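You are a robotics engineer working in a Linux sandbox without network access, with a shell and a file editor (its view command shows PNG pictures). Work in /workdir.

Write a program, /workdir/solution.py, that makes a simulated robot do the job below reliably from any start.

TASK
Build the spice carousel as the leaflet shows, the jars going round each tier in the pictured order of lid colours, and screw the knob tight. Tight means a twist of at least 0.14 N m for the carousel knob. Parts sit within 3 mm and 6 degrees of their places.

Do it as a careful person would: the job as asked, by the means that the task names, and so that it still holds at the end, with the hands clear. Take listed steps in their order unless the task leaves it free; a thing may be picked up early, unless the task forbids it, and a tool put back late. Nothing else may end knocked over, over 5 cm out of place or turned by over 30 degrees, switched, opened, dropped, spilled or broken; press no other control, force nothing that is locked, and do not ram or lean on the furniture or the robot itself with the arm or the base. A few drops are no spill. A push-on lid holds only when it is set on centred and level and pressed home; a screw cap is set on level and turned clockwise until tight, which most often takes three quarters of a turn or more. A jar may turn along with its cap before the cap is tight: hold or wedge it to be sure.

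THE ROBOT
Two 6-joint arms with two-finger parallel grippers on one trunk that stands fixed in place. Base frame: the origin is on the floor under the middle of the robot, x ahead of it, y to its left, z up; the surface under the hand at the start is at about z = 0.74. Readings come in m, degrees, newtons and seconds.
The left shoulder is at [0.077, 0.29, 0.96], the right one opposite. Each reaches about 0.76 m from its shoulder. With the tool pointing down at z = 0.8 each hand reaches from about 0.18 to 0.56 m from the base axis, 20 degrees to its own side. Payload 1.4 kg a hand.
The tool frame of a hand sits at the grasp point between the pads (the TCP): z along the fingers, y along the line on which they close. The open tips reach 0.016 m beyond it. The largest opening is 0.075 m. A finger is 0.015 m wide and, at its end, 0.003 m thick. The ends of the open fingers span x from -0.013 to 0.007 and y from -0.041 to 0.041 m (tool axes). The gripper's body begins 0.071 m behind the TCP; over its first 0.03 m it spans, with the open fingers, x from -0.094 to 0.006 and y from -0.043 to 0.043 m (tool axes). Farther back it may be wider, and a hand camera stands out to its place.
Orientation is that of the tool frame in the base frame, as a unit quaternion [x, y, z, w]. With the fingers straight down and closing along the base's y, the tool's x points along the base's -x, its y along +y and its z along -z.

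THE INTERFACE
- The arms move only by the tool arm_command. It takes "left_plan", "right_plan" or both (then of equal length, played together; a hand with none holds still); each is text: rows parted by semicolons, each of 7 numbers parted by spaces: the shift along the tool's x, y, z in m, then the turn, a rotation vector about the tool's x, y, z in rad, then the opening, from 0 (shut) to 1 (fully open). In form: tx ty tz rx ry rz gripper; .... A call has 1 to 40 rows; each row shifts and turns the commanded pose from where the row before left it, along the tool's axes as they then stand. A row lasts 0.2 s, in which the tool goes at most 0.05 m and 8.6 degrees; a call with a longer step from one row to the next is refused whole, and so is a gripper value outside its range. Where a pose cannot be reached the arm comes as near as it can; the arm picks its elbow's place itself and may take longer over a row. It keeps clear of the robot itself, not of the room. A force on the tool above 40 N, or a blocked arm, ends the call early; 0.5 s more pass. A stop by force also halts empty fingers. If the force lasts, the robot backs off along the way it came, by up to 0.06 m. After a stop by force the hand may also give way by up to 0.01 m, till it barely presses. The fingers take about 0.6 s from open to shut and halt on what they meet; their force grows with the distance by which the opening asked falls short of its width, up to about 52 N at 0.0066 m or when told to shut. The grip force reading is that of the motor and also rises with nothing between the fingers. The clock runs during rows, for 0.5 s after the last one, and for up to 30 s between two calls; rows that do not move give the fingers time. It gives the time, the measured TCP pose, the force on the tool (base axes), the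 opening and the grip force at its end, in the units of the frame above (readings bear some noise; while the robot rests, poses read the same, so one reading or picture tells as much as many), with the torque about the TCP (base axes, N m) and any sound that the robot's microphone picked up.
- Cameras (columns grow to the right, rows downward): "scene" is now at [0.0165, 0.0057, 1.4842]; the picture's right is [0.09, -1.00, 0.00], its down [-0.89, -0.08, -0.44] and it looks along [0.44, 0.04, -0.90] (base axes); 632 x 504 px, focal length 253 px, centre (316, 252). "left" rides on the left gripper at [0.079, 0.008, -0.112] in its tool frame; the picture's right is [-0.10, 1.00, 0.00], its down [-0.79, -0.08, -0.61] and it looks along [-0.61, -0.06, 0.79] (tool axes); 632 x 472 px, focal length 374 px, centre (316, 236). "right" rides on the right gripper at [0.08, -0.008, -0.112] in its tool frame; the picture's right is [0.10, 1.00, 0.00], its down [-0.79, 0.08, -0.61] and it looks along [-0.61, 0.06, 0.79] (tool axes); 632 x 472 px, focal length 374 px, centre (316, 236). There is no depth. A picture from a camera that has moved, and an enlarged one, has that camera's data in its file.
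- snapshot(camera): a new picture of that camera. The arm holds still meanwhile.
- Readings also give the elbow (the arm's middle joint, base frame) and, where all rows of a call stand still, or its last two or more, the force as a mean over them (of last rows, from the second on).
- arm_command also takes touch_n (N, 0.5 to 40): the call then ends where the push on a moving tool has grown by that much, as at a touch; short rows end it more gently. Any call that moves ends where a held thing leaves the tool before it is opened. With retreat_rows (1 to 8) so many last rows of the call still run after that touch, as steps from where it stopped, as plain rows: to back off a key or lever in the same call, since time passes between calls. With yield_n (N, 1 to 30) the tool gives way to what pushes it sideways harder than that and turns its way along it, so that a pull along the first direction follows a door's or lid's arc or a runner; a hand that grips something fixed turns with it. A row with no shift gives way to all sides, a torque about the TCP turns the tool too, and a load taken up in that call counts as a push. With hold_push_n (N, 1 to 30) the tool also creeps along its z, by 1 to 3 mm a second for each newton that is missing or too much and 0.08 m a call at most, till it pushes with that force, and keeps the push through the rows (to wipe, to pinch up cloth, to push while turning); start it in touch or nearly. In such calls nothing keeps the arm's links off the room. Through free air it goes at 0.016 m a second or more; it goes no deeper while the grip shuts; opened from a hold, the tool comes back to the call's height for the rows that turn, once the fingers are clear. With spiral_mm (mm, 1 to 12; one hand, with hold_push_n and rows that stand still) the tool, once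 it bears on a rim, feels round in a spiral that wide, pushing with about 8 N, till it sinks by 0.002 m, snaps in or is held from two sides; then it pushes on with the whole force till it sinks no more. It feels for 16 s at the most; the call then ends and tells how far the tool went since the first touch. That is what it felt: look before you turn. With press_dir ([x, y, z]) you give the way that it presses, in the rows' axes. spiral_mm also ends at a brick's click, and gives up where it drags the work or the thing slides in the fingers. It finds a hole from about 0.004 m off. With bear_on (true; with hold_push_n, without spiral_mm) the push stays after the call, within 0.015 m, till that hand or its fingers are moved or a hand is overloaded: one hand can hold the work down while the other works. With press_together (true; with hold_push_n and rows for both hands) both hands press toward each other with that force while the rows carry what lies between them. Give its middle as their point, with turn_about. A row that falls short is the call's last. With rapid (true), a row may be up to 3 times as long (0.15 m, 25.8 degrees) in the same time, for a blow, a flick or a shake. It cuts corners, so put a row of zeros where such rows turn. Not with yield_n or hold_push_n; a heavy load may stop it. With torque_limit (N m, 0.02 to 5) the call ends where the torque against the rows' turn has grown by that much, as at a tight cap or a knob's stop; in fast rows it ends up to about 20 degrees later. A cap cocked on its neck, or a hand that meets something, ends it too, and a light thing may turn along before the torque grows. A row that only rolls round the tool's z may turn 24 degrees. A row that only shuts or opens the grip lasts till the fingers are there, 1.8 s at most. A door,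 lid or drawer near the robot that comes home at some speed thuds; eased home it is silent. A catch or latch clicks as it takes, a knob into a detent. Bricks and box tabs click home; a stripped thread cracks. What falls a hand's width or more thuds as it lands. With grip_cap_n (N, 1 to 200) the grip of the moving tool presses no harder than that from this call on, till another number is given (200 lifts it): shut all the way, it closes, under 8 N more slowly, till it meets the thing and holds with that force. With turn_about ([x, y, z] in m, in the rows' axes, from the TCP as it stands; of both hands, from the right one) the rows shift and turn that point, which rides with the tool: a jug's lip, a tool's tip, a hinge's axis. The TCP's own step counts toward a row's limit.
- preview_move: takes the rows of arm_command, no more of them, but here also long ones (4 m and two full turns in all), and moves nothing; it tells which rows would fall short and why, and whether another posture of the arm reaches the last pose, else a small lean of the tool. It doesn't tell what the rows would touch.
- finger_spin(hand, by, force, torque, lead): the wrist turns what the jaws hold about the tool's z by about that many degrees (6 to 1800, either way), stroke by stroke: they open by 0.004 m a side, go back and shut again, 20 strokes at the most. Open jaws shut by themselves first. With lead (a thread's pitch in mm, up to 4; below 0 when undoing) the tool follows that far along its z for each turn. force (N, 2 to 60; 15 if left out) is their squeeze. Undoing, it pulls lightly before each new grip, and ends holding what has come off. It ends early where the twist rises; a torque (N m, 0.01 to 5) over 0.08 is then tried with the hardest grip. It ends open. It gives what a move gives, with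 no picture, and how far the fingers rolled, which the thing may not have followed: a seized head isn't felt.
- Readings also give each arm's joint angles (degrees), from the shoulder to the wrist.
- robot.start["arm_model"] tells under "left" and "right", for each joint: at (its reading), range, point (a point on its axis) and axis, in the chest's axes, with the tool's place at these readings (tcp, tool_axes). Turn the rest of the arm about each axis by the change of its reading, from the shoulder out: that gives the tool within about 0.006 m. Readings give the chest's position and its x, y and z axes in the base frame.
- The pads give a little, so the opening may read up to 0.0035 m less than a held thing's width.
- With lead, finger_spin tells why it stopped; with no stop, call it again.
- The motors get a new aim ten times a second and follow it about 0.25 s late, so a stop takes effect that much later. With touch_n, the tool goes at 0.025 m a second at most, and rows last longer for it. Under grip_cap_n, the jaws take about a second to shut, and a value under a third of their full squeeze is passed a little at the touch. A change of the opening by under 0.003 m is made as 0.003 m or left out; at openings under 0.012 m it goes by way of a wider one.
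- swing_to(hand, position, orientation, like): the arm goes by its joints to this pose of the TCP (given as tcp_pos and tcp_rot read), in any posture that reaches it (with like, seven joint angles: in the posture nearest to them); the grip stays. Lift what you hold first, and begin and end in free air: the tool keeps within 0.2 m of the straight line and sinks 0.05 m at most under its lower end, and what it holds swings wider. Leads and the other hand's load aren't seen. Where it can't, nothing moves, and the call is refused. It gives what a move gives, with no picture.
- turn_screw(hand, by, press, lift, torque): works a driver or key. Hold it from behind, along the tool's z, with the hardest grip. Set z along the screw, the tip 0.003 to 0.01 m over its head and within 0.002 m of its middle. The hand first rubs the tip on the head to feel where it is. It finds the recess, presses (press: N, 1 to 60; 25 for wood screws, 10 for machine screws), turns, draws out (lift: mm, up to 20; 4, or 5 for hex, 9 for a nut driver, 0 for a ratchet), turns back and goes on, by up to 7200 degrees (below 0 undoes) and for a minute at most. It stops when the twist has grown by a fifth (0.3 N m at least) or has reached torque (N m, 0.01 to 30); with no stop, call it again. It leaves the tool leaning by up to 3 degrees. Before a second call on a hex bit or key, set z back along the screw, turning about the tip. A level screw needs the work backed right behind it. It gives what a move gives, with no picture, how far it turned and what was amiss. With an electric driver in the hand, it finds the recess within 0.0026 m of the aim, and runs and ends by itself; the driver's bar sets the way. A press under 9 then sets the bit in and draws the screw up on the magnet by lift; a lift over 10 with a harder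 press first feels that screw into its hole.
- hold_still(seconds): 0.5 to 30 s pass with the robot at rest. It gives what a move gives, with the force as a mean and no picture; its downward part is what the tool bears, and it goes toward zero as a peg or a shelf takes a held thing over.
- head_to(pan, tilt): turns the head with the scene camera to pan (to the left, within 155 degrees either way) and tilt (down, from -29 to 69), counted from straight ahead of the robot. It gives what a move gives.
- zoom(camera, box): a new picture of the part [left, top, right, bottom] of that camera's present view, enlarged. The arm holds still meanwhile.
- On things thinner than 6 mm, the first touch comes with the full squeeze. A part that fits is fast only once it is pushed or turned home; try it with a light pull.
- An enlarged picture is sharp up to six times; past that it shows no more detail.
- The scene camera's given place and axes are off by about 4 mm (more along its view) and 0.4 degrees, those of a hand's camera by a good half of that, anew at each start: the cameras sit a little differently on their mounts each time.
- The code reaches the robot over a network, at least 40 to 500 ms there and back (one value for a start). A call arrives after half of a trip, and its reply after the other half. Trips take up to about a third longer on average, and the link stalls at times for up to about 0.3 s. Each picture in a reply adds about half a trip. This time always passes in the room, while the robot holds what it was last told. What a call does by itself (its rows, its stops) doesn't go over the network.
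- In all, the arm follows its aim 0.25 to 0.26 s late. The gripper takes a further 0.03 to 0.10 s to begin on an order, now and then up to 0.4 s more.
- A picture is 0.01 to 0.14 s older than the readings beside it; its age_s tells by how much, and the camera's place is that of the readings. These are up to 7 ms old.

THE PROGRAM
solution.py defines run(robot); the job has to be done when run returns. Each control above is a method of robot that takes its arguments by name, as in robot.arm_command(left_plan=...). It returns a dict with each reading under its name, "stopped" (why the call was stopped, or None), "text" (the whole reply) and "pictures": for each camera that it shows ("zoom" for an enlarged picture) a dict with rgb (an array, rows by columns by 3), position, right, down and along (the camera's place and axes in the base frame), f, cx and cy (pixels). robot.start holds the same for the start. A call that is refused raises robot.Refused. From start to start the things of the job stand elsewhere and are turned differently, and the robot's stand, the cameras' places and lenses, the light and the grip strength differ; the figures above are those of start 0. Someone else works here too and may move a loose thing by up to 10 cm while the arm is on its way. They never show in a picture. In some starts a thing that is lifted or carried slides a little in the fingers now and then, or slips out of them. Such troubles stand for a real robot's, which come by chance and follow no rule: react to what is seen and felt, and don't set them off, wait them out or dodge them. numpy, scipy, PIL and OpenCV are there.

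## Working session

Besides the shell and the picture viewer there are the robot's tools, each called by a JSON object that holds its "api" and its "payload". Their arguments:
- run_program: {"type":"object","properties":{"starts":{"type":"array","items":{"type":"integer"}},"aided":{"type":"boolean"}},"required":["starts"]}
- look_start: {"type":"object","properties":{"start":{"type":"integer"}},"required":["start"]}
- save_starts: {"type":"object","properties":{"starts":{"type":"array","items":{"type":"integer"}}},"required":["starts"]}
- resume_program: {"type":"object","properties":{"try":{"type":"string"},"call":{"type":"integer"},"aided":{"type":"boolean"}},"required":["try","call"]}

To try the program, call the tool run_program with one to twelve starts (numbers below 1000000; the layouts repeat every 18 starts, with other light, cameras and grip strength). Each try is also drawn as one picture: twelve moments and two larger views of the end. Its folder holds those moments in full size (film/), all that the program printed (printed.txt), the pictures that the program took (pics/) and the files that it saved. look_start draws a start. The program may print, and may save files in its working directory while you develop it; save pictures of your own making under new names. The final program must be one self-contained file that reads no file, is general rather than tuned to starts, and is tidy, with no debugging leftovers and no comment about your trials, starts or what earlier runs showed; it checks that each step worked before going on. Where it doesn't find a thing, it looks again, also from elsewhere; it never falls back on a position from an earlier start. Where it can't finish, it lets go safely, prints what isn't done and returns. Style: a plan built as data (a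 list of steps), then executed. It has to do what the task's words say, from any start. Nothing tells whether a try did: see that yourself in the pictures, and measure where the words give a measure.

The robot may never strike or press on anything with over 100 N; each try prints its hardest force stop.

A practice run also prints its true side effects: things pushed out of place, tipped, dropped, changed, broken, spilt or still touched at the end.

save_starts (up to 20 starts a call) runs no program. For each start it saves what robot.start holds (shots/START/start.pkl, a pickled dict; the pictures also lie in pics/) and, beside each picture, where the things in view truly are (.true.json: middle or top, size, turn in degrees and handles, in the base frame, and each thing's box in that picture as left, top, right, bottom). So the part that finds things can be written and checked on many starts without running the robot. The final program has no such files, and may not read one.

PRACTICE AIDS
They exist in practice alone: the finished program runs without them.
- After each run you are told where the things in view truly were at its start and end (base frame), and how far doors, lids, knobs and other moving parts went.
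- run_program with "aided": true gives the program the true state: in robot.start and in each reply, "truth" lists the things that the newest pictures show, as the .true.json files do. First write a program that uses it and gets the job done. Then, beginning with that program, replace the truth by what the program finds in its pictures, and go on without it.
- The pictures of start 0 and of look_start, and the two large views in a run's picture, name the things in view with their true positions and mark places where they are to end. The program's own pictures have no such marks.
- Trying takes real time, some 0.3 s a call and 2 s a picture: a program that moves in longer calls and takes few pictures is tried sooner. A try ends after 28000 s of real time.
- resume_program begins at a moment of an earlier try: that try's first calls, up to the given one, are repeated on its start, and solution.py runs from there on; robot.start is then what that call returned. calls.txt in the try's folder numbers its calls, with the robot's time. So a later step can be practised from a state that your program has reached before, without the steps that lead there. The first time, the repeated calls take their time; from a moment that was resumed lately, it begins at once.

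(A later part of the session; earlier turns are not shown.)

```bash
cd /workdir; ls; ls prog runs; wc -l prog/*; cat prog/00_head.py prog/10_geometry.py prog/20_shapes.py
```

```text
exp
lib.py
mont.py
pics
prog
runs
shots
solution.py
src
start0
t1.py
t10.py
t11.py
t12.py
t13.py
t14.py
t15.py
t16.py
t17.py
t2.py
t3.py
t4.py
t5.py
t6.py
t7.py
t8.py
t9.py
prog:
00_head.py
10_geometry.py
20_shapes.py
30_world.py
40_vision.py
45_scene.py
50_planning.py
60_arm.py
70_skills.py
80_run.py

runs:
002_start1
003_start7
004_start7
005_start7
006_start7
007_start7
008_start7
010_start19
010_start24
010_start27
   28 prog/00_head.py
  139 prog/10_geometry.py
  158 prog/20_shapes.py
  143 prog/30_world.py
  270 prog/40_vision.py
   84 prog/45_scene.py
  107 prog/50_planning.py
  115 prog/60_arm.py
  290 prog/70_skills.py
    7 prog/80_run.py
 1341 total
"""Build the spice carousel of the leaflet.

The scene camera finds the parts. Each later picture refines one joint estimate of the parts'
poses, the cameras' mounts and the arms' own errors, by fitting the parts' outlines to its edges.
Every grip is chosen against a model of all that stands around, and every step is looked at
before the next one begins. Lengths are in metres and angles in radians, unless noted.
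"""
from collections import namedtuple

import cv2
import numpy as np
from scipy.linalg import block_diag
from scipy.ndimage import maximum_filter
from scipy.spatial import ConvexHull
from scipy.spatial.transform import Rotation

# The leaflet's steps; the jars are named by their lids, clockwise as seen from above.
PLAN = [
    ("thread", "collar"),
    ("thread", "turntable"),
    *[("load", lid) for lid in ("white", "black", "brown", "yellow", "orange", "red")],
    ("thread", "spacer"),
    ("thread", "turntable"),
    ("thread", "collar"),
    ("screw", "knob"),
    *[("load", lid) for lid in ("grey", "pink", "purple", "blue", "teal", "green")],
]


# ---------------------------------------------------------------------------- geometry

MM = 0.001
DEG = np.pi / 180
X, Y, Z = np.eye(3)
inverse = np.linalg.inv
norm = np.linalg.norm
outer = np.multiply.outer


def pose(place=(0, 0, 0), turn=(0, 0, 0)):
    """4 x 4 transforms from places and rotation vectors."""
    place, turn = np.broadcast_arrays(np.asarray(place, float), np.asarray(turn, float))
    frame = np.zeros(place.shape[:-1] + (4, 4))
    rotation = Rotation.from_rotvec(turn.reshape(-1, 3).copy()).as_matrix()
    frame[..., :3, :3] = rotation.reshape(place.shape + (3,))
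    frame[..., :3, 3] = place
    frame[..., 3, 3] = 1
    return frame


def place_of(frame):
    return frame[..., :3, 3]


def turn_of(frame):
    return Rotation.from_matrix(frame[..., :3, :3]).as_rotvec()


def carry(frame, points):
    """Points given in a frame, in that frame's parent."""
    return points @ frame[..., :3, :3].swapaxes(-1, -2) + frame[..., None, :3, 3]


def twisted(frame, twist):
    """A frame shifted by twist[:3] and turned about its own origin by twist[3:]."""
    return pose(place_of(frame) + twist[..., :3], twist[..., 3:]) @ pose(-place_of(frame)) @ frame


def raised(frame, height):
    return pose(outer(height, Z)) @ frame


def circle(count):
    angles = np.arange(count) * 2 * np.pi / count
    return outer(np.cos(angles), X) + outer(np.sin(angles), Y)


def grid(*axes):
    return np.stack(np.meshgrid(*axes, indexing="ij"), -1).reshape(-1, len(axes))


class Rods:
    """Solid cylinders, each a row of: one end (3), the other end (3), the radius."""

    def __init__(self, rows):
        self.rows = np.reshape(rows, (-1, 7))
        self.start, self.radius = self.rows[:, :3], self.rows[:, 6]
        span = self.rows[:, 3:6] - self.start
        self.length = norm(span, axis=1)
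        self.axis = span / self.length[:, None]

    def moved(self, frame):
        ends = carry(frame, self.rows[:, :6].reshape(-1, 3)).reshape(-1, 6)
        return Rods(np.c_[ends, self.radius])

    def _split(self, points):
        """Each point's height along each rod, and its squared distance from the axis."""
        along = points @ self.axis.T - (self.start * self.axis).sum(1)
        whole = (points**2).sum(1)[:, None] - 2 * points @ self.start.T + (self.start**2).sum(1)
        return along, np.maximum(whole - along**2, 0)

    def distance(self, points):
        along, across = self._split(points)
        side = np.sqrt(across) - self.radius
        end = np.maximum(-along, along - self.length)
        gaps = np.where((side > 0) & (end > 0), np.hypot(side, end), np.maximum(side, end))
        return gaps.min(1, initial=1.0)

    def hides(self, points, eye, pad):
        ray = eye - points
        along, across = self._split(points)
        rise = ray @ self.axis.T + 1e-12
        square = (ray**2).sum(1)[:, None] - rise**2 + 1e-12
        mixed = (points * ray).sum(1)[:, None] - ray @ self.start.T - along * rise
        low, high = np.sort([(-pad - along) / rise, (self.length + pad - along) / rise], 0)
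        low = np.maximum(low, 2 * pad / norm(ray, axis=1)[:, None])
        high = np.minimum(high, 1)
        share = np.clip(-mixed / square, low, high)
        nearest = across + share * (2 * mixed + share * square)
        return ((high > low) & (nearest < (self.radius + pad) ** 2)).any(1)

    def skin(self):
        """Points on the rims and flanks."""
        rings = []
        for start, axis, length, radius in zip(self.start, self.axis, self.length, self.radius):
            across = np.linalg.svd(axis[None])[2][1:]
            ring = radius * circle(8 + int(radius / (4 * MM)))[:, :2] @ across
            rings += [start + h * axis + ring for h in np.linspace(0, length, 2 + int(length / 0.02))]
        return np.vstack(rings)


class Block:
    """A convex solid, kept as its faces' planes."""

    def __init__(self, planes):
        self.planes = planes

    @classmethod
    def around(cls, corners):
        return cls(np.unique(ConvexHull(corners).equations.round(7), axis=0))

    def moved(self, frame):
        return Block(self.planes @ inverse(frame))

    def distance(self, points):
        return (points @ self.planes[:, :3].T + self.planes[:, 3]).max(1)

    def hides(self, points, eye, pad):
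        ray = eye - points
        height = points @ self.planes[:, :3].T + self.planes[:, 3] - pad
        rise = ray @ self.planes[:, :3].T + 1e-12
        enter = np.where(rise < 0, -height / rise, 0).max(1)
        leave = np.where(rise > 0, -height / rise, 1).min(1)
        return np.maximum(enter, 0) < np.minimum(leave, 1)


def hull_skin(corners, step=9 * MM):
    """Points about a step apart on the convex hull of some corners."""
    points = [corners]
    for face in corners[ConvexHull(corners).simplices]:
        count = 2 + int(2 * np.ptp(face, axis=0).max() / step)
        shares = grid(*[np.linspace(0, 1, count)] * 2)
        points.append(face[0] + shares[shares.sum(1) < 1.001] @ (face[1:] - face[0]))
    points = np.vstack(points)
    kept = np.unique(np.rint(points / step), axis=0, return_index=True)[1]
    return np.vstack([corners, points[kept]])


# ---------------------------------------------------------------------------- the parts

TABLE = 0.74
RINGS = 57 * MM * circle(6) * (1, -1, 1)  # a turntable's jar rings, clockwise from above
RING_FLOOR, RING_TOP = 5.5 * MM, 17.6 * MM
POST_TOP, FOOT_TOP = 187 * MM, 9 * MM

# Colours are relative to the table's, which evens out light and camera.
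LIDS = {
    "white": (1.2, 1.24, 1.3), "black": (0.28, 0.27, 0.28), "brown": (0.65, 0.42, 0.32),
    "yellow": (1.2, 1.1, 0.22), "orange": (1.22, 0.71, 0.24), "red": (0.93, 0.26, 0.25),
    "grey": (0.8, 0.84, 0.93), "pink": (1.2, 0.8, 1.0), "purple": (0.61, 0.37, 0.88),
    "blue": (0.3, 0.51, 1.04), "teal": (0.23, 0.87, 0.92), "green": (0.35, 0.78, 0.38),
}
BRASS, OAK, WALNUT, IRON = (0.9, 0.66, 0.18), (0.75, 0.56, 0.3), (0.4, 0.27, 0.22), (0.25, 0.25, 0.26)
COLOURS = {"foot": IRON, "turntable": OAK, "collar": BRASS, "spacer": IRON, "knob": WALNUT, **LIDS}

Profile = namedtuple("Profile", "points creases axis_at")


def profile(points, creases=(), axis_at=(0, 0, 0)):
    """A turned surface from (radius, height) in mm; creases are corners that show from any side."""
    return Profile(np.array(points) * MM, creases, np.array(axis_at))


def rod(radius, bottom, top, axis_at=(0, 0, 0)):
    return np.r_[axis_at + bottom * MM * Z, axis_at + top * MM * Z, radius * MM]


class Shape:
    """A kind of part, standing on its origin; face, grip and tips are given in mm.

    face: height, an inner and the outer radius of the disc by which it is spotted from above
    grip: its width where it is held; tips: how far above its underside the fingers end
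    """

    def __init__(self, profiles, rods, face, grip=0, tips=0):
        self.profiles, self.rods = profiles, Rods(rods)
        self.face, self.grip, self.tips = np.array(face) * MM, grip * MM, tips * MM
        self.skin = self.rods.skin()
        self.height = max(part.points[:, 1].max() for part in profiles)
        self.radius = max(part.points[:, 0].max() for part in profiles)
        self.middle = outer([self.height / 2], Z)


SHAPES = {
    "jar": Shape(
        [profile([(0, 0), (17, 0), (19, 1.5), (19, 49), (17.5, 52), (19.6, 52), (19.6, 66.8), (18.4, 68), (0, 68)])],
        [rod(18.5, 1, 49), rod(19.1, 52.5, 67)], face=(68, 15, 19.5), grip=39.2, tips=42),
    "collar": Shape(
        [profile([(5.5, 0), (13.1, 0), (13.8, 0.7), (13.8, 11.3), (13.1, 12), (6.7, 12), (5.5, 10.8), (5.5, 0)])],
        [rod(13.3, 0.5, 10.3)], face=(12, 10, 13.8), grip=27.6, tips=2.5),
    "spacer": Shape(
        [profile([(5.4, 0), (10.5, 0), (11.9, 1.2), (11.9, 48.8), (10.5, 50), (6.7, 50), (5.4, 48.8), (5.4, 0)])],
        [rod(11.4, 1, 48.3)], face=(50, 9, 11.9), grip=23.8, tips=30),
    "foot": Shape(
        [profile([(0, 0), (74, 0), (75.7, 2.8), (75.7, 8), (74.7, 9), (5, 9)]),
         profile([(5, 9), (5, 170), (4, 171), (4, 186), (3, 187), (0, 187)])],
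        [rod(74.7, 2, 8.5), rod(4.6, 9, 170), rod(3.5, 170, 186.4)], face=(9, 68, 75.7)),
    "turntable": Shape(
        [profile([(5.5, 0), (84.3, 0), (85, 0.7), (85, 4.6), (84.3, 5.3), (14, 5.3)]),
         profile([(14, 5.3), (14, 39.5), (13.5, 40), (5.5, 40), (5.5, 5.3)], creases=(3,))]
        + [profile([(24.8, 16), (24.8, 17.6), (20.8, 17), (20.8, 16)], (1, 2), ring) for ring in RINGS],
        [rod(84.2, 0.5, 4.8), rod(13.5, 5, 39.3)] + [rod(24.3, 5, 16.4, ring) for ring in RINGS],
        face=(5, 79, 85), grip=28, tips=20),
    "knob": Shape(
        [profile([(0, 0), (11, 0), (11.6, 0.6), (11.6, 13.4), (8.5, 21), (8, 28), (15.5, 33.5), (15.5, 49),
                  (11, 53), (0, 54)], creases=(3,))],
        [rod(11.1, 0.5, 13.4), rod(7.5, 13.4, 34), rod(15, 34, 49)], face=(53, 10, 15.5), grip=31, tips=30),
}
KNOB_LYING = pose((-0.027, 0, 0.0115), 83.5 * DEG * Y)  # the knob on its side, head towards +x

# The leaflet's board about the middle of its lower edge, and some of its drawings (y, z, colour).
LEAN = pose(turn=30.7 * DEG * Y)
LEAFLET = Block.around(np.vstack([carry(LEAN, grid((0, 0.01), (-0.215, 0.215), (0, 0.303))),
                                  grid((0.17,), (-0.215, 0.215), (0,))]))
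DRAWINGS = [(0.154, 0.207, IRON), (0.052, 0.2, (0.75, 0.75, 0.78)), (-0.05, 0.222, OAK),
            (-0.126, 0.068, LIDS["purple"]), (-0.146, 0.056, LIDS["blue"]), (-0.146, 0.033, LIDS["teal"]),
            (-0.126, 0.022, LIDS["green"]), (-0.106, 0.033, LIDS["grey"]), (-0.106, 0.056, LIDS["pink"])]


# ---------------------------------------------------------------------------- the robot

SIDES = {"left": 1, "right": -1}
LINKS = np.array([(0, 0, 0), (0.02, 0, 0), (0, 0, 0.264), (0.245, 0, 0.06), (0, 0, -0.074), (0, 0, 0)])
AXES = np.array([Z, Y, Y, Y, X, Z])
FLANGE = pose((-0.044, 0, -0.1663), np.pi * Y)
LOWEST = np.array([-148, -88, -88, -178, -88, -118]) * DEG
HIGHEST = np.array([148, 118, 85, -2, 88, 118]) * DEG
MASSES = np.array([0, 1.2, 1.0, 0.8, 0, 0.9])
MASS_CENTRES = np.array([(0, 0, 0), (0, 0, 0.13), (0.12, 0, 0.03), (0, 0, -0.04), (0, 0, 0), (0, 0, -0.06)])
LIMBS = ((1, 2, 0.05), (2, 3, 0.055), (3, 4, 0.06))  # from joint, to joint, radius
FULL_OPENING = 75 * MM
ROOM = 0.64  # how far the arms may go to either side
PLATE = Block.around(grid((-0.12, 0.164), (-0.43, 0.43), (0.79, 0.862)))
PLINTHS = Rods([(0.06, y, 0.85, 0.06, y, 1.0, 0.06) for y in (-0.3, 0.3)] + [(-0.03, 0, 0.85, -0.03, 0, 1.5, 0.045)])

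# Corners of the right gripper's convex pieces in the tool frame, shut.
PAD = 8 * MM * Z  # the point between the pads that goes on a part's axis
FINGER = [np.vstack([grid((-9, 7), (0, 3), (16,)), grid((-47, 7), (0, 22), (-48,))]) * MM,
          np.vstack([grid((-47, 7), (0, 22), (-48,)), grid((-94, 7), (0, 26), (-60, -72))]) * MM]
PALM = [grid((-94, 7), (-43, 43), (-63, -101)) * MM, grid((-76, -12), (-32, 32), (-101, -170)) * MM]
CAMERA = [grid((70, 100), (-21, 6), (-108, -135)) * MM, grid((-12, 70), (-16, 10), (-116, -128)) * MM]


def chain(base, joints):
    """The frames of the six joints and of the tool."""
    frames = [base]
    for link, axis, angle in zip(LINKS, AXES, np.moveaxis(joints, -1, 0)):
        frames.append(frames[-1] @ pose(link, outer(angle, axis)))
    return np.stack(frames[1:] + [frames[-1] @ FLANGE], -3)


def joint_axes(frames):
    return np.einsum("...jab,jb->...ja", frames[..., :6, :3, :3], AXES)


def joint_twists(frames):
    """How the tool moves with each joint, as columns (velocity at the base's origin, turn)."""
    axes = joint_axes(frames)
    return np.hstack([np.cross(place_of(frames[:6]), axes), axes]).T


def gravity_torques(frames):
    centres = carry(frames[..., :6, :, :], MASS_CENTRES[:, None])[..., 0, :]
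    beyond = np.triu(np.ones((6, 6))) * MASSES
    moments = beyond @ centres - beyond.sum(1)[:, None] * place_of(frames[..., :6, :, :])
    return (np.cross(moments, -9.8 * Z) * joint_axes(frames)).sum(-1)


def solve_joints(base, tool):
    """The joints that put the tool at a pose; NaN where it is out of reach."""
    wrist = inverse(base) @ tool @ inverse(FLANGE)
    x, y, z = np.moveaxis(place_of(wrist), -1, 0)
    swing = np.arctan2(y, x)
    local = pose(turn=outer(-swing, Z)) @ wrist
    pitch = np.arctan2(local[..., 0, 2], local[..., 2, 2])
    out = np.hypot(x, y) - LINKS[1, 0] - LINKS[4, 2] * np.sin(pitch)
    up = z - LINKS[4, 2] * np.cos(pitch)
    upper, fore = norm(LINKS[2:4], axis=1)
    cosine = (out**2 + up**2 - upper**2 - fore**2) / (2 * upper * fore)
    bend = np.arccos(np.where(abs(cosine) < 1, cosine, np.nan))
    shoulder = np.arctan2(out, up) - np.arctan2(fore * np.sin(bend), upper + fore * cosine)
    elbow = bend - np.arctan2(LINKS[3, 0], LINKS[3, 2])
    return np.stack([swing, shoulder, elbow, pitch - shoulder - elbow, -np.arcsin(local[..., 1, 2]),
                     np.arctan2(local[..., 1, 0], local[..., 1, 1])], -1)


def slack(joints):
    """How far the nearest joint is from its limit; negative where there is no such posture."""
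    return np.nan_to_num(np.minimum(joints - LOWEST, HIGHEST - joints), nan=-1).min(-1)


def tool_turn(heading, tilt):
    """The tool pointing down, its camera behind it as seen along the heading, then tilted ahead."""
    return pose(turn=outer(heading, Z)) @ pose(turn=outer(np.pi - tilt, Y))
```

```bash
cd /workdir; cat prog/30_world.py prog/40_vision.py
```

```text
# ---------------------------------------------------------------------------- what is believed

def spread(shift, turn):
    """Standard deviations of a pose from mm and degrees, each one number or three."""
    return np.r_[np.broadcast_to(shift, 3) * MM, np.broadcast_to(turn, 3) * DEG]


class Belief:
    """A Kalman filter over the errors of all poses."""

    def __init__(self):
        self.mean, self.cov = np.zeros(0), np.zeros((0, 0))

    def add(self, deviations):
        slots = len(self.mean) + np.arange(len(deviations))
        self.mean = np.r_[self.mean, 0 * deviations]
        self.cov = block_diag(self.cov, np.diag(deviations**2))
        return slots

    def forget(self, slots, deviations):
        self.mean[slots] = self.cov[slots] = self.cov[:, slots] = 0
        self.loosen(slots, deviations)

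    def loosen(self, slots, deviations):
        self.cov[slots, slots] += deviations**2

    def update(self, motion, weight, pull, shrink=True):
        """Take in a measurement of motion @ state, given in information form."""
        mixed = self.cov @ motion.T
        gain = mixed @ inverse(np.eye(6) + weight @ motion @ mixed)
        self.mean += gain @ pull
        if shrink:
            cov = self.cov - gain @ weight @ mixed.T
            self.cov = (cov + cov.T) / 2


class Body:
    """Something with an uncertain pose on its parent; without a parent, in the base frame."""

    def __init__(self, belief, parent, local, deviations):
        self.belief, self.parent, self.rest = belief, parent, local
        self.slots = belief.add(deviations)

    def attach(self, parent, local, deviations):
        self.parent, self.rest = parent, local
        self.belief.forget(self.slots, deviations)

    def loosen(self, deviations):
        self.belief.loosen(self.slots, deviations)

    def local(self):
        return twisted(self.rest, self.belief.mean[self.slots])

    def pose(self):
        return self.parent.pose() @ self.local() if self.parent else self.local()

    def motion(self):
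        """How it moves with each state, as columns (velocity at the base's origin, turn)."""
        columns = self.parent.motion() if self.parent else np.zeros((6, len(self.belief.mean)))
        axes = self.parent.pose()[:3, :3] if self.parent else np.eye(3)
        columns[:3, self.slots[:3]] = columns[3:, self.slots[3:]] = axes
        columns[:3, self.slots[3:]] = np.cross(place_of(self.pose()), axes.T).T
        return columns


def motion_at(point, columns):
    """The same columns with the velocity taken at a point."""
    return np.vstack([columns[:3] + np.cross(columns[3:].T, point).T, columns[3:]])


ON_TABLE = spread((20, 20, 0.1), (0.02, 0.02, 6))


class Part(Body):
    """A part of the carousel; it is known once a picture has shown where it is."""

    def __init__(self, belief, name):
        super().__init__(belief, None, pose(), ON_TABLE)
        self.name, self.known = name, False
        self.shape = SHAPES["jar" if name in LIDS else name]
        self.colour = np.array(COLOURS[name])

    def rods(self):
        return self.shape.rods.moved(self.pose())

    def middle(self):
        return carry(self.pose(), self.shape.middle)

    def upright(self):
        return self.pose()[2, 2] > 0.7


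class Hand:
    """An arm's true posture: its motors' readings plus offsets, sag under load and play."""

    OFFSETS = np.array([1.5, 1.5, 1.5, 2, 2, 3]) * DEG
    SAG = np.array([0.01, 0.1, 0.1, 0.15, 0.15, 0.01]) * DEG  # for each N m
    PLAY = np.array([0.25, 0.06, 0.06, 0.08, 0.14, 0.12]) * DEG

    def __init__(self, belief, side):
        self.belief, self.side, self.sign = belief, side, SIDES[side]
        self.base = pose((0.06, 0.3 * self.sign, 0.96))
        self.stand = Body(belief, None, self.base, spread(2, 0.3))
        self.offsets, self.sag, self.play = (belief.add(d) for d in (self.OFFSETS, self.SAG, self.PLAY))
        self.joints, self.opening = np.zeros(6), FULL_OPENING
        pieces = [(corners * (1, side, 1), side) for corners in FINGER for side in (1, -1)]
        pieces += [(corners * (1, -self.sign, 1), 0) for corners in PALM + CAMERA]
        self.pieces = [(Block.around(corners), hull_skin(corners), side) for corners, side in pieces]

    def errors(self, joints):
        mean = self.belief.mean
        return mean[self.offsets] + mean[self.play] + mean[self.sag] * gravity_torques(chain(self.base, joints))

    def frames(self, joints):
        return chain(self.stand.pose(), joints + self.errors(joints))

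    def solve(self, tool):
        """The readings at which the tool truly is at a pose."""
        joints = solve_joints(self.stand.pose(), tool)
        return joints - self.errors(np.nan_to_num(joints))

    def pose(self):
        return self.frames(self.joints)[6]

    def motion(self):
        frames, columns = self.frames(self.joints), self.stand.motion()
        columns[:, self.offsets] = columns[:, self.play] = twists = joint_twists(frames)
        columns[:, self.sag] = twists * gravity_torques(frames)
        return columns

    def blocks(self):
        """The gripper's pieces where they are now; the last two are the camera and its stalk."""
        tool = self.pose()
        return [block.moved(tool @ pose(side * self.opening / 2 * Y)) for block, _, side in self.pieces]

    def limbs(self):
        places = place_of(self.frames(self.joints))
        return Rods([np.r_[places[a], places[b], radius] for a, b, radius in LIMBS])

    def skin(self, opening):
        return np.vstack([points + side * opening / 2 * Y for _, points, side in self.pieces])


# ---------------------------------------------------------------------------- pictures

WORKSPACE = ((0.14, 0.80), (-0.64, 0.64))
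CELL = 2 * MM
SEEN = 0.6  # the share of its outline that a part has to show
Fit = namedtuple("Fit", "grade count frame motion weight pull")


def camera_pose(picture):
    axes = np.column_stack([picture["right"], picture["down"], picture["along"]])
    return pose(picture["position"], Rotation.from_matrix(axes).as_rotvec())


def likeness(colours, wanted):
    """From 0 to 1; lenient on brightness, strict on hue."""
    ratio = np.log((colours + 0.1) / (np.asarray(wanted, np.float32) + 0.1))
    light = ratio.mean(-1, keepdims=True)
    return np.exp(-((ratio - light) ** 2).sum(-1) / 0.08 - light[..., 0] ** 2 / 0.2)


def contrast(one, other):
    """From 0 to 1, for colours relative to the table's."""
    step = one - other
    light = step.mean(-1, keepdims=True)
    size = np.sqrt(light[..., 0] ** 2 + 2 * ((step - light) ** 2).mean(-1)) / ((one + other).mean(-1) / 2 + 0.25)
    return size / (size + 0.05)


def best_sample(score, cov, count, random):
    """The draw from a normal distribution that scores best, found by narrowing in on it."""
    values, vectors = np.linalg.eigh(cov)
    root = vectors * np.sqrt(np.maximum(values, 0))
    best = np.zeros(len(cov))
    for width in (1.5, 0.6, 0.25, 0.1):
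        draws = np.vstack([best, best + width * random.standard_normal((count, len(cov)))])
        best = draws[(score(draws @ root.T) - 0.002 * (draws**2).sum(1)).argmax()]
    return root @ best


def outline(shape, eye, step):
    """Points and tangents of the edges that a shape shows to an eye, all in the shape's frame."""
    points, tangents = [], []
    for corners, creases, axis_at in shape.profiles:
        view = eye - axis_at
        runs = np.diff(corners, axis=0)
        level = runs[:, 1] * corners[:-1, 0] + runs[:, 0] * (view[2] - corners[:-1, 1])
        for i in range(1, len(runs)):
            radius, height = corners[i]
            around = circle(4 + int(2 * np.pi * radius / step))
            before, after = (runs[j, 1] * (around @ view) > level[j] for j in (i - 1, i))
            convex = runs[i - 1, 0] * runs[i, 1] > runs[i - 1, 1] * runs[i, 0]
            around = around[before | after if i in creases else (before != after) & convex]
            points.append(axis_at + radius * around + height * Z)
            tangents.append(np.cross(Z, around))
        away = norm(view[:2])
        for j in np.flatnonzero(abs(level) < runs[:, 1] * away):
            count = round(norm(runs[j]) * away / norm(view) / step)
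            radius, height = (corners[j] + outer((np.arange(count) + 0.5) / max(count, 1), runs[j])).T
            for sign in (1, -1):
                angle = np.arctan2(view[1], view[0]) + sign * np.arccos(level[j] / (runs[j, 1] * away))
                out = np.cos(angle) * X + np.sin(angle) * Y
                points.append(axis_at + outer(radius, out) + outer(height, Z))
                tangents.append(np.tile((runs[j, 0] * out + runs[j, 1] * Z) / norm(runs[j]), (count, 1)))
    return np.vstack(points), np.vstack(tangents)


class View:
    """A picture, the camera that took it and the world that it shows."""

    def __init__(self, world, camera, picture):
        self.world, self.camera, self.focal = world, camera, float(picture["f"])
        self.centre = np.array([picture["cx"], picture["cy"]]) - 0.5
        self.image = cv2.GaussianBlur(np.asarray(picture["rgb"], np.float32), (0, 0), 0.7)
        self.screens = world.screens(camera)
        self.refresh()
        table = grid(*[np.arange(*span, 0.015) for span in WORKSPACE], (TABLE,))
        colours = self.colours(table[self.shows(table)])
        self.image /= np.median(colours if len(colours) > 20 else self.image.reshape(-1, 3), 0) + 1

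    def refresh(self):
        self.frame = self.camera.pose()
        self.eye = place_of(self.frame)

    def project(self, points):
        local = (points - self.eye) @ self.frame[:3, :3]
        return self.centre + self.focal * local[..., :2] / np.maximum(local[..., 2:], 1e-4)

    def sample(self, pixels):
        """The colours at an array of pixels; black outside the picture."""
        if not pixels.size:
            return np.zeros(pixels.shape[:-1] + (3,))
        sheet = np.atleast_3d(pixels.clip(-9, 9999).astype(np.float32)).reshape(len(pixels), -1, 2)
        return cv2.remap(self.image, sheet, None, cv2.INTER_LINEAR).reshape(pixels.shape[:-1] + (3,))

    def colours(self, points):
        return self.sample(self.project(points))

    def shows(self, points, ignored=None):
        """Which points lie in the picture with nothing in front of them."""
        pixels = self.project(points)
        shown = ((pixels > 6) & (pixels < np.array(self.image.shape[1::-1]) - 7)).all(1)
        if shown.any():
            for solid in self.screens + [self.world.rods(but=[ignored])]:
                shown[shown] = ~solid.hides(points[shown], self.eye, 2 * MM)
        return shown

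    def edges(self, parts, twist):
        """The outlines in view of parts that twist about the first one: pixels, normals, slopes."""
        pivot = twisted(parts[0].pose(), twist)
        points, tangents = [], []
        for part in parts:
            frame = pivot @ inverse(parts[0].pose()) @ part.pose()
            eye = place_of(inverse(frame) @ self.frame)
            spots, ways = outline(part.shape, eye, max(4 * norm(eye) / self.focal, 1.5 * MM))
            shown = self.shows(carry(frame, spots), part)
            shown[shown] = ~part.shape.rods.hides(spots[shown], eye, 0)
            points.append(carry(frame, spots[shown]))
            tangents.append(ways[shown] @ frame[:3, :3].T)
        points, tangents = np.vstack(points), np.vstack(tangents)
        pixels = self.project(points)
        normals = (self.project(points + 0.1 * MM * tangents) - pixels)[:, ::-1] * (1, -1)
        normals /= norm(normals, axis=1, keepdims=True) + 1e-12
        depth = (points - self.eye) @ self.frame[:3, 2]
        slope = np.c_[self.focal * normals, -(normals * (pixels - self.centre)).sum(1)] / depth[:, None]
        slope = slope @ self.frame[:3, :3].T
        return pixels, normals, np.c_[slope, np.cross(points - place_of(pivot), slope)]

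    def across(self, pixels, normals, reach):
        """The contrast at every half pixel along the normals, from -reach to reach."""
        steps = np.arange(-2 * reach - 2, 2 * reach + 3) / 2
        line = pixels[:, None] + steps[:, None] * normals[:, None]
        along = (normals[:, ::-1] * (1, -1))[:, None]
        colours = sum(self.sample(line + shift * along) for shift in (-1.5, 0, 1.5)) / 3
        return contrast(colours[:, 4:], colours[:, :-4])

    def fit(self, parts, widest=10):
        """Fit the outlines of parts, as one body, near where they are believed to be.

        The search spreads by widest pixels at most. Gives None if too little is in view.
        """
        frame = parts[0].pose()
        pixels, normals, slopes = self.edges(parts, np.zeros(6))
        if len(pixels) < 12:
            return None
        motion = motion_at(place_of(frame), parts[0].motion() - self.camera.motion())
        cov = motion @ self.world.belief.cov @ motion.T + np.diag(spread(0.15, 0.05) ** 2)
        doubt = np.sqrt(((slopes @ cov) * slopes).sum(1).mean())
        width = min(doubt, widest)
        reach = int(3 * width) + 3
        strength, rows = self.across(pixels, normals, reach), np.arange(len(pixels))
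        strength = cv2.GaussianBlur(strength, (0, 1), 0.5 + width / 4)

        def score(twists):
            steps = np.rint(2 * (twists @ slopes.T + reach)).astype(int)
            return strength[rows, steps.clip(0, 4 * reach)].mean(1)

        twist = best_sample(score, cov * (width / doubt) ** 2, 400, self.world.random)
        unit = np.hypot(0.7, 0.2 * MM * self.focal / norm(place_of(frame) - self.eye))
        for blurs in ((5, 4, 3, 2.5, 2), (2, 1.5, 1, 1)):
            pixels, normals, slopes = self.edges(parts, twist)
            if len(pixels) < 12:
                return None
            offsets, heights = peaks(self.across(pixels, normals, 8))
            offsets += (slopes @ twist)[:, None]
            for blur in np.minimum(blurs, 1 + width) * unit:
                weights = heights**2 * np.exp(-((offsets - (slopes @ twist)[:, None]) / blur) ** 2 / 2)
                found = np.take_along_axis(offsets, weights.argmax(1)[:, None], 1)[:, 0]
                weights = weights.max(1)
                trust = slopes.T * weights / (unit**2 * np.sqrt(weights.sum() + 1))
                weight, pull = trust @ slopes, trust @ found
                twist = np.linalg.solve(inverse(cov) + weight, pull)
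        return Fit(np.minimum(weights / 0.2, 1).mean(), len(pixels), twisted(frame, twist), motion, weight, pull)

    def accept(self, fit, shrink=True):
        self.world.belief.update(fit.motion, fit.weight, fit.pull, shrink)
        self.refresh()

    def doubt(self):
        """By how many pixels the camera's own uncertainty may shift the picture."""
        motion = motion_at(self.eye + 0.25 * self.frame[:3, 2], self.camera.motion() - self.world.foot.motion())[:3]
        return np.sqrt(np.trace(motion @ self.world.belief.cov @ motion.T)) * self.focal / 0.25

    def align(self):
        """Bring a hand's camera whose pose is still rough into line, by colours and then by edges."""
        parts = [part for part in self.world.known() if part.upright() and not part.parent]
        points = np.vstack([carry(part.pose(), face_points(part.shape)) for part in parts])
        wanted = np.repeat([part.colour for part in parts], len(points) // len(parts), 0)
        motion = motion_at(self.eye, self.camera.motion())
        columns, rows = (np.arange(0, size, 8) for size in self.image.shape[1::-1])
        rays = carry(self.frame, 0.2 * grid((columns - self.centre[0]) / self.focal,
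                                            (rows - self.centre[1]) / self.focal, (1,)))
        covered = np.any([block.hides(rays, self.eye, 2 * MM) for block in self.camera.parent.blocks()[:-2]], 0)
        free = np.pad(~covered.reshape(len(columns), len(rows)), 1)

        def score(twists):
            seen = self.project(carry(self.frame @ inverse(twisted(self.frame, twists)), points))
            cells = (seen / 8 + 1.5).clip(0, np.array(free.shape) - 1).astype(int)
            return ((likeness(self.sample(seen), wanted) - 0.3) * free[cells[..., 0], cells[..., 1]]).sum(1) / 20

        twist = best_sample(score, motion @ self.world.belief.cov @ motion.T, 4000, self.world.random)
        weight = np.diag(spread(0.1, 0.02) ** -2)
        self.accept(Fit(1, 0, None, motion, weight, weight @ twist), shrink=False)
        for widest in (6, 3):
            fit = self.fit(parts, widest)
            if fit:
                self.accept(fit, shrink=False)

    def flat(self, height):
        """The picture laid on the workspace at some height."""
        xs, ys = (np.arange(*span, CELL) for span in WORKSPACE)
        return self.colours(grid(xs, ys, (TABLE + height,)).reshape(len(xs), len(ys), 3))

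    def disc_spots(self, shape, colours):
        """For each colour, poses at which the picture shows such a top face, the likeliest first."""
        height, inner, rim = shape.face
        image = self.flat(height)
        insides = [slid(image, inner * way) for way in circle(12)]
        edge = sum(contrast(inside, slid(image, (rim + 3 * MM) * way)) ** 2
                   for inside, way in zip(insides, circle(12))) / 12
        mean = sum(insides) / 12
        even = 1 - sum(contrast(inside, mean) ** 2 for inside in insides) / 12
        return [[pose(place) for place, _ in summits(edge * even * likeness(mean, colour))] for colour in colours]

    def knob_spots(self):
        """Poses at which the picture shows a knob on its side."""
        image = self.flat(18 * MM)
        wood, brass = (cv2.blur(likeness(image, colour), (7, 7)) for colour in (WALNUT, BRASS))
        ways = circle(36)
        scores = np.array([slid(wood, 0.014 * way) * slid(wood, 0.019 * way) * wood * slid(brass, -0.02 * way)
                           for way in ways])
        return [pose(place, scores[:, i, j].argmax() * 2 * np.pi / len(ways) * Z) @ KNOB_LYING
                for place, (i, j) in summits(scores.max(0))]

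    def leaflet(self):
        """The pose of the leaflet's board, and how well its drawings match there."""
        points = carry(LEAN, np.array([(0, y, z) for y, z, _ in DRAWINGS]))
        best = (0, None)
        for heading in np.arange(-12, 13, 2) * DEG:
            for x in np.arange(0.45, 0.85, 3 * MM):
                frames = pose(grid((x,), np.arange(-0.3, 0.3, 3 * MM), (TABLE,)), heading * Z)
                scores = likeness(self.colours(carry(frames, points)), [c for *_, c in DRAWINGS]).mean(1)
                best = max(best, (scores.max(), frames[scores.argmax()]), key=lambda pair: pair[0])
        return best


def face_points(shape):
    return shape.face[0] * Z + shape.face[1] * circle(8)


def peaks(strength):
    """The sub-pixel offsets and the heights of the maxima of contrast rows; other heights are 0."""
    before, middle, after = strength[:, :-2], strength[:, 1:-1], strength[:, 2:]
    top = (middle >= before) & (middle > after) & (middle > 0.2)
    steps = (np.arange(middle.shape[1]) - middle.shape[1] // 2) / 2
    return steps + top * (after - before) / 4 / np.maximum(2 * middle - before - after, 1e-6), top * middle


def slid(image, shift):
    """A workspace image in which each cell holds what lies a shift away from it."""
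    matrix = np.array([(1, 0, -shift[1] / CELL), (0, 1, -shift[0] / CELL)])
    return cv2.warpAffine(image, matrix, image.shape[1::-1], borderMode=cv2.BORDER_REPLICATE)


def summits(scores, count=5):
    """The places and cells of a workspace image's highest local maxima."""
    cells = np.argwhere((scores == maximum_filter(scores, 11)) & (scores > 0.01))
    cells = cells[np.argsort(-scores[tuple(cells.T)])[:count]]
    return [(np.r_[np.array(WORKSPACE)[:, 0] + CELL * cell, TABLE], cell) for cell in cells]
```

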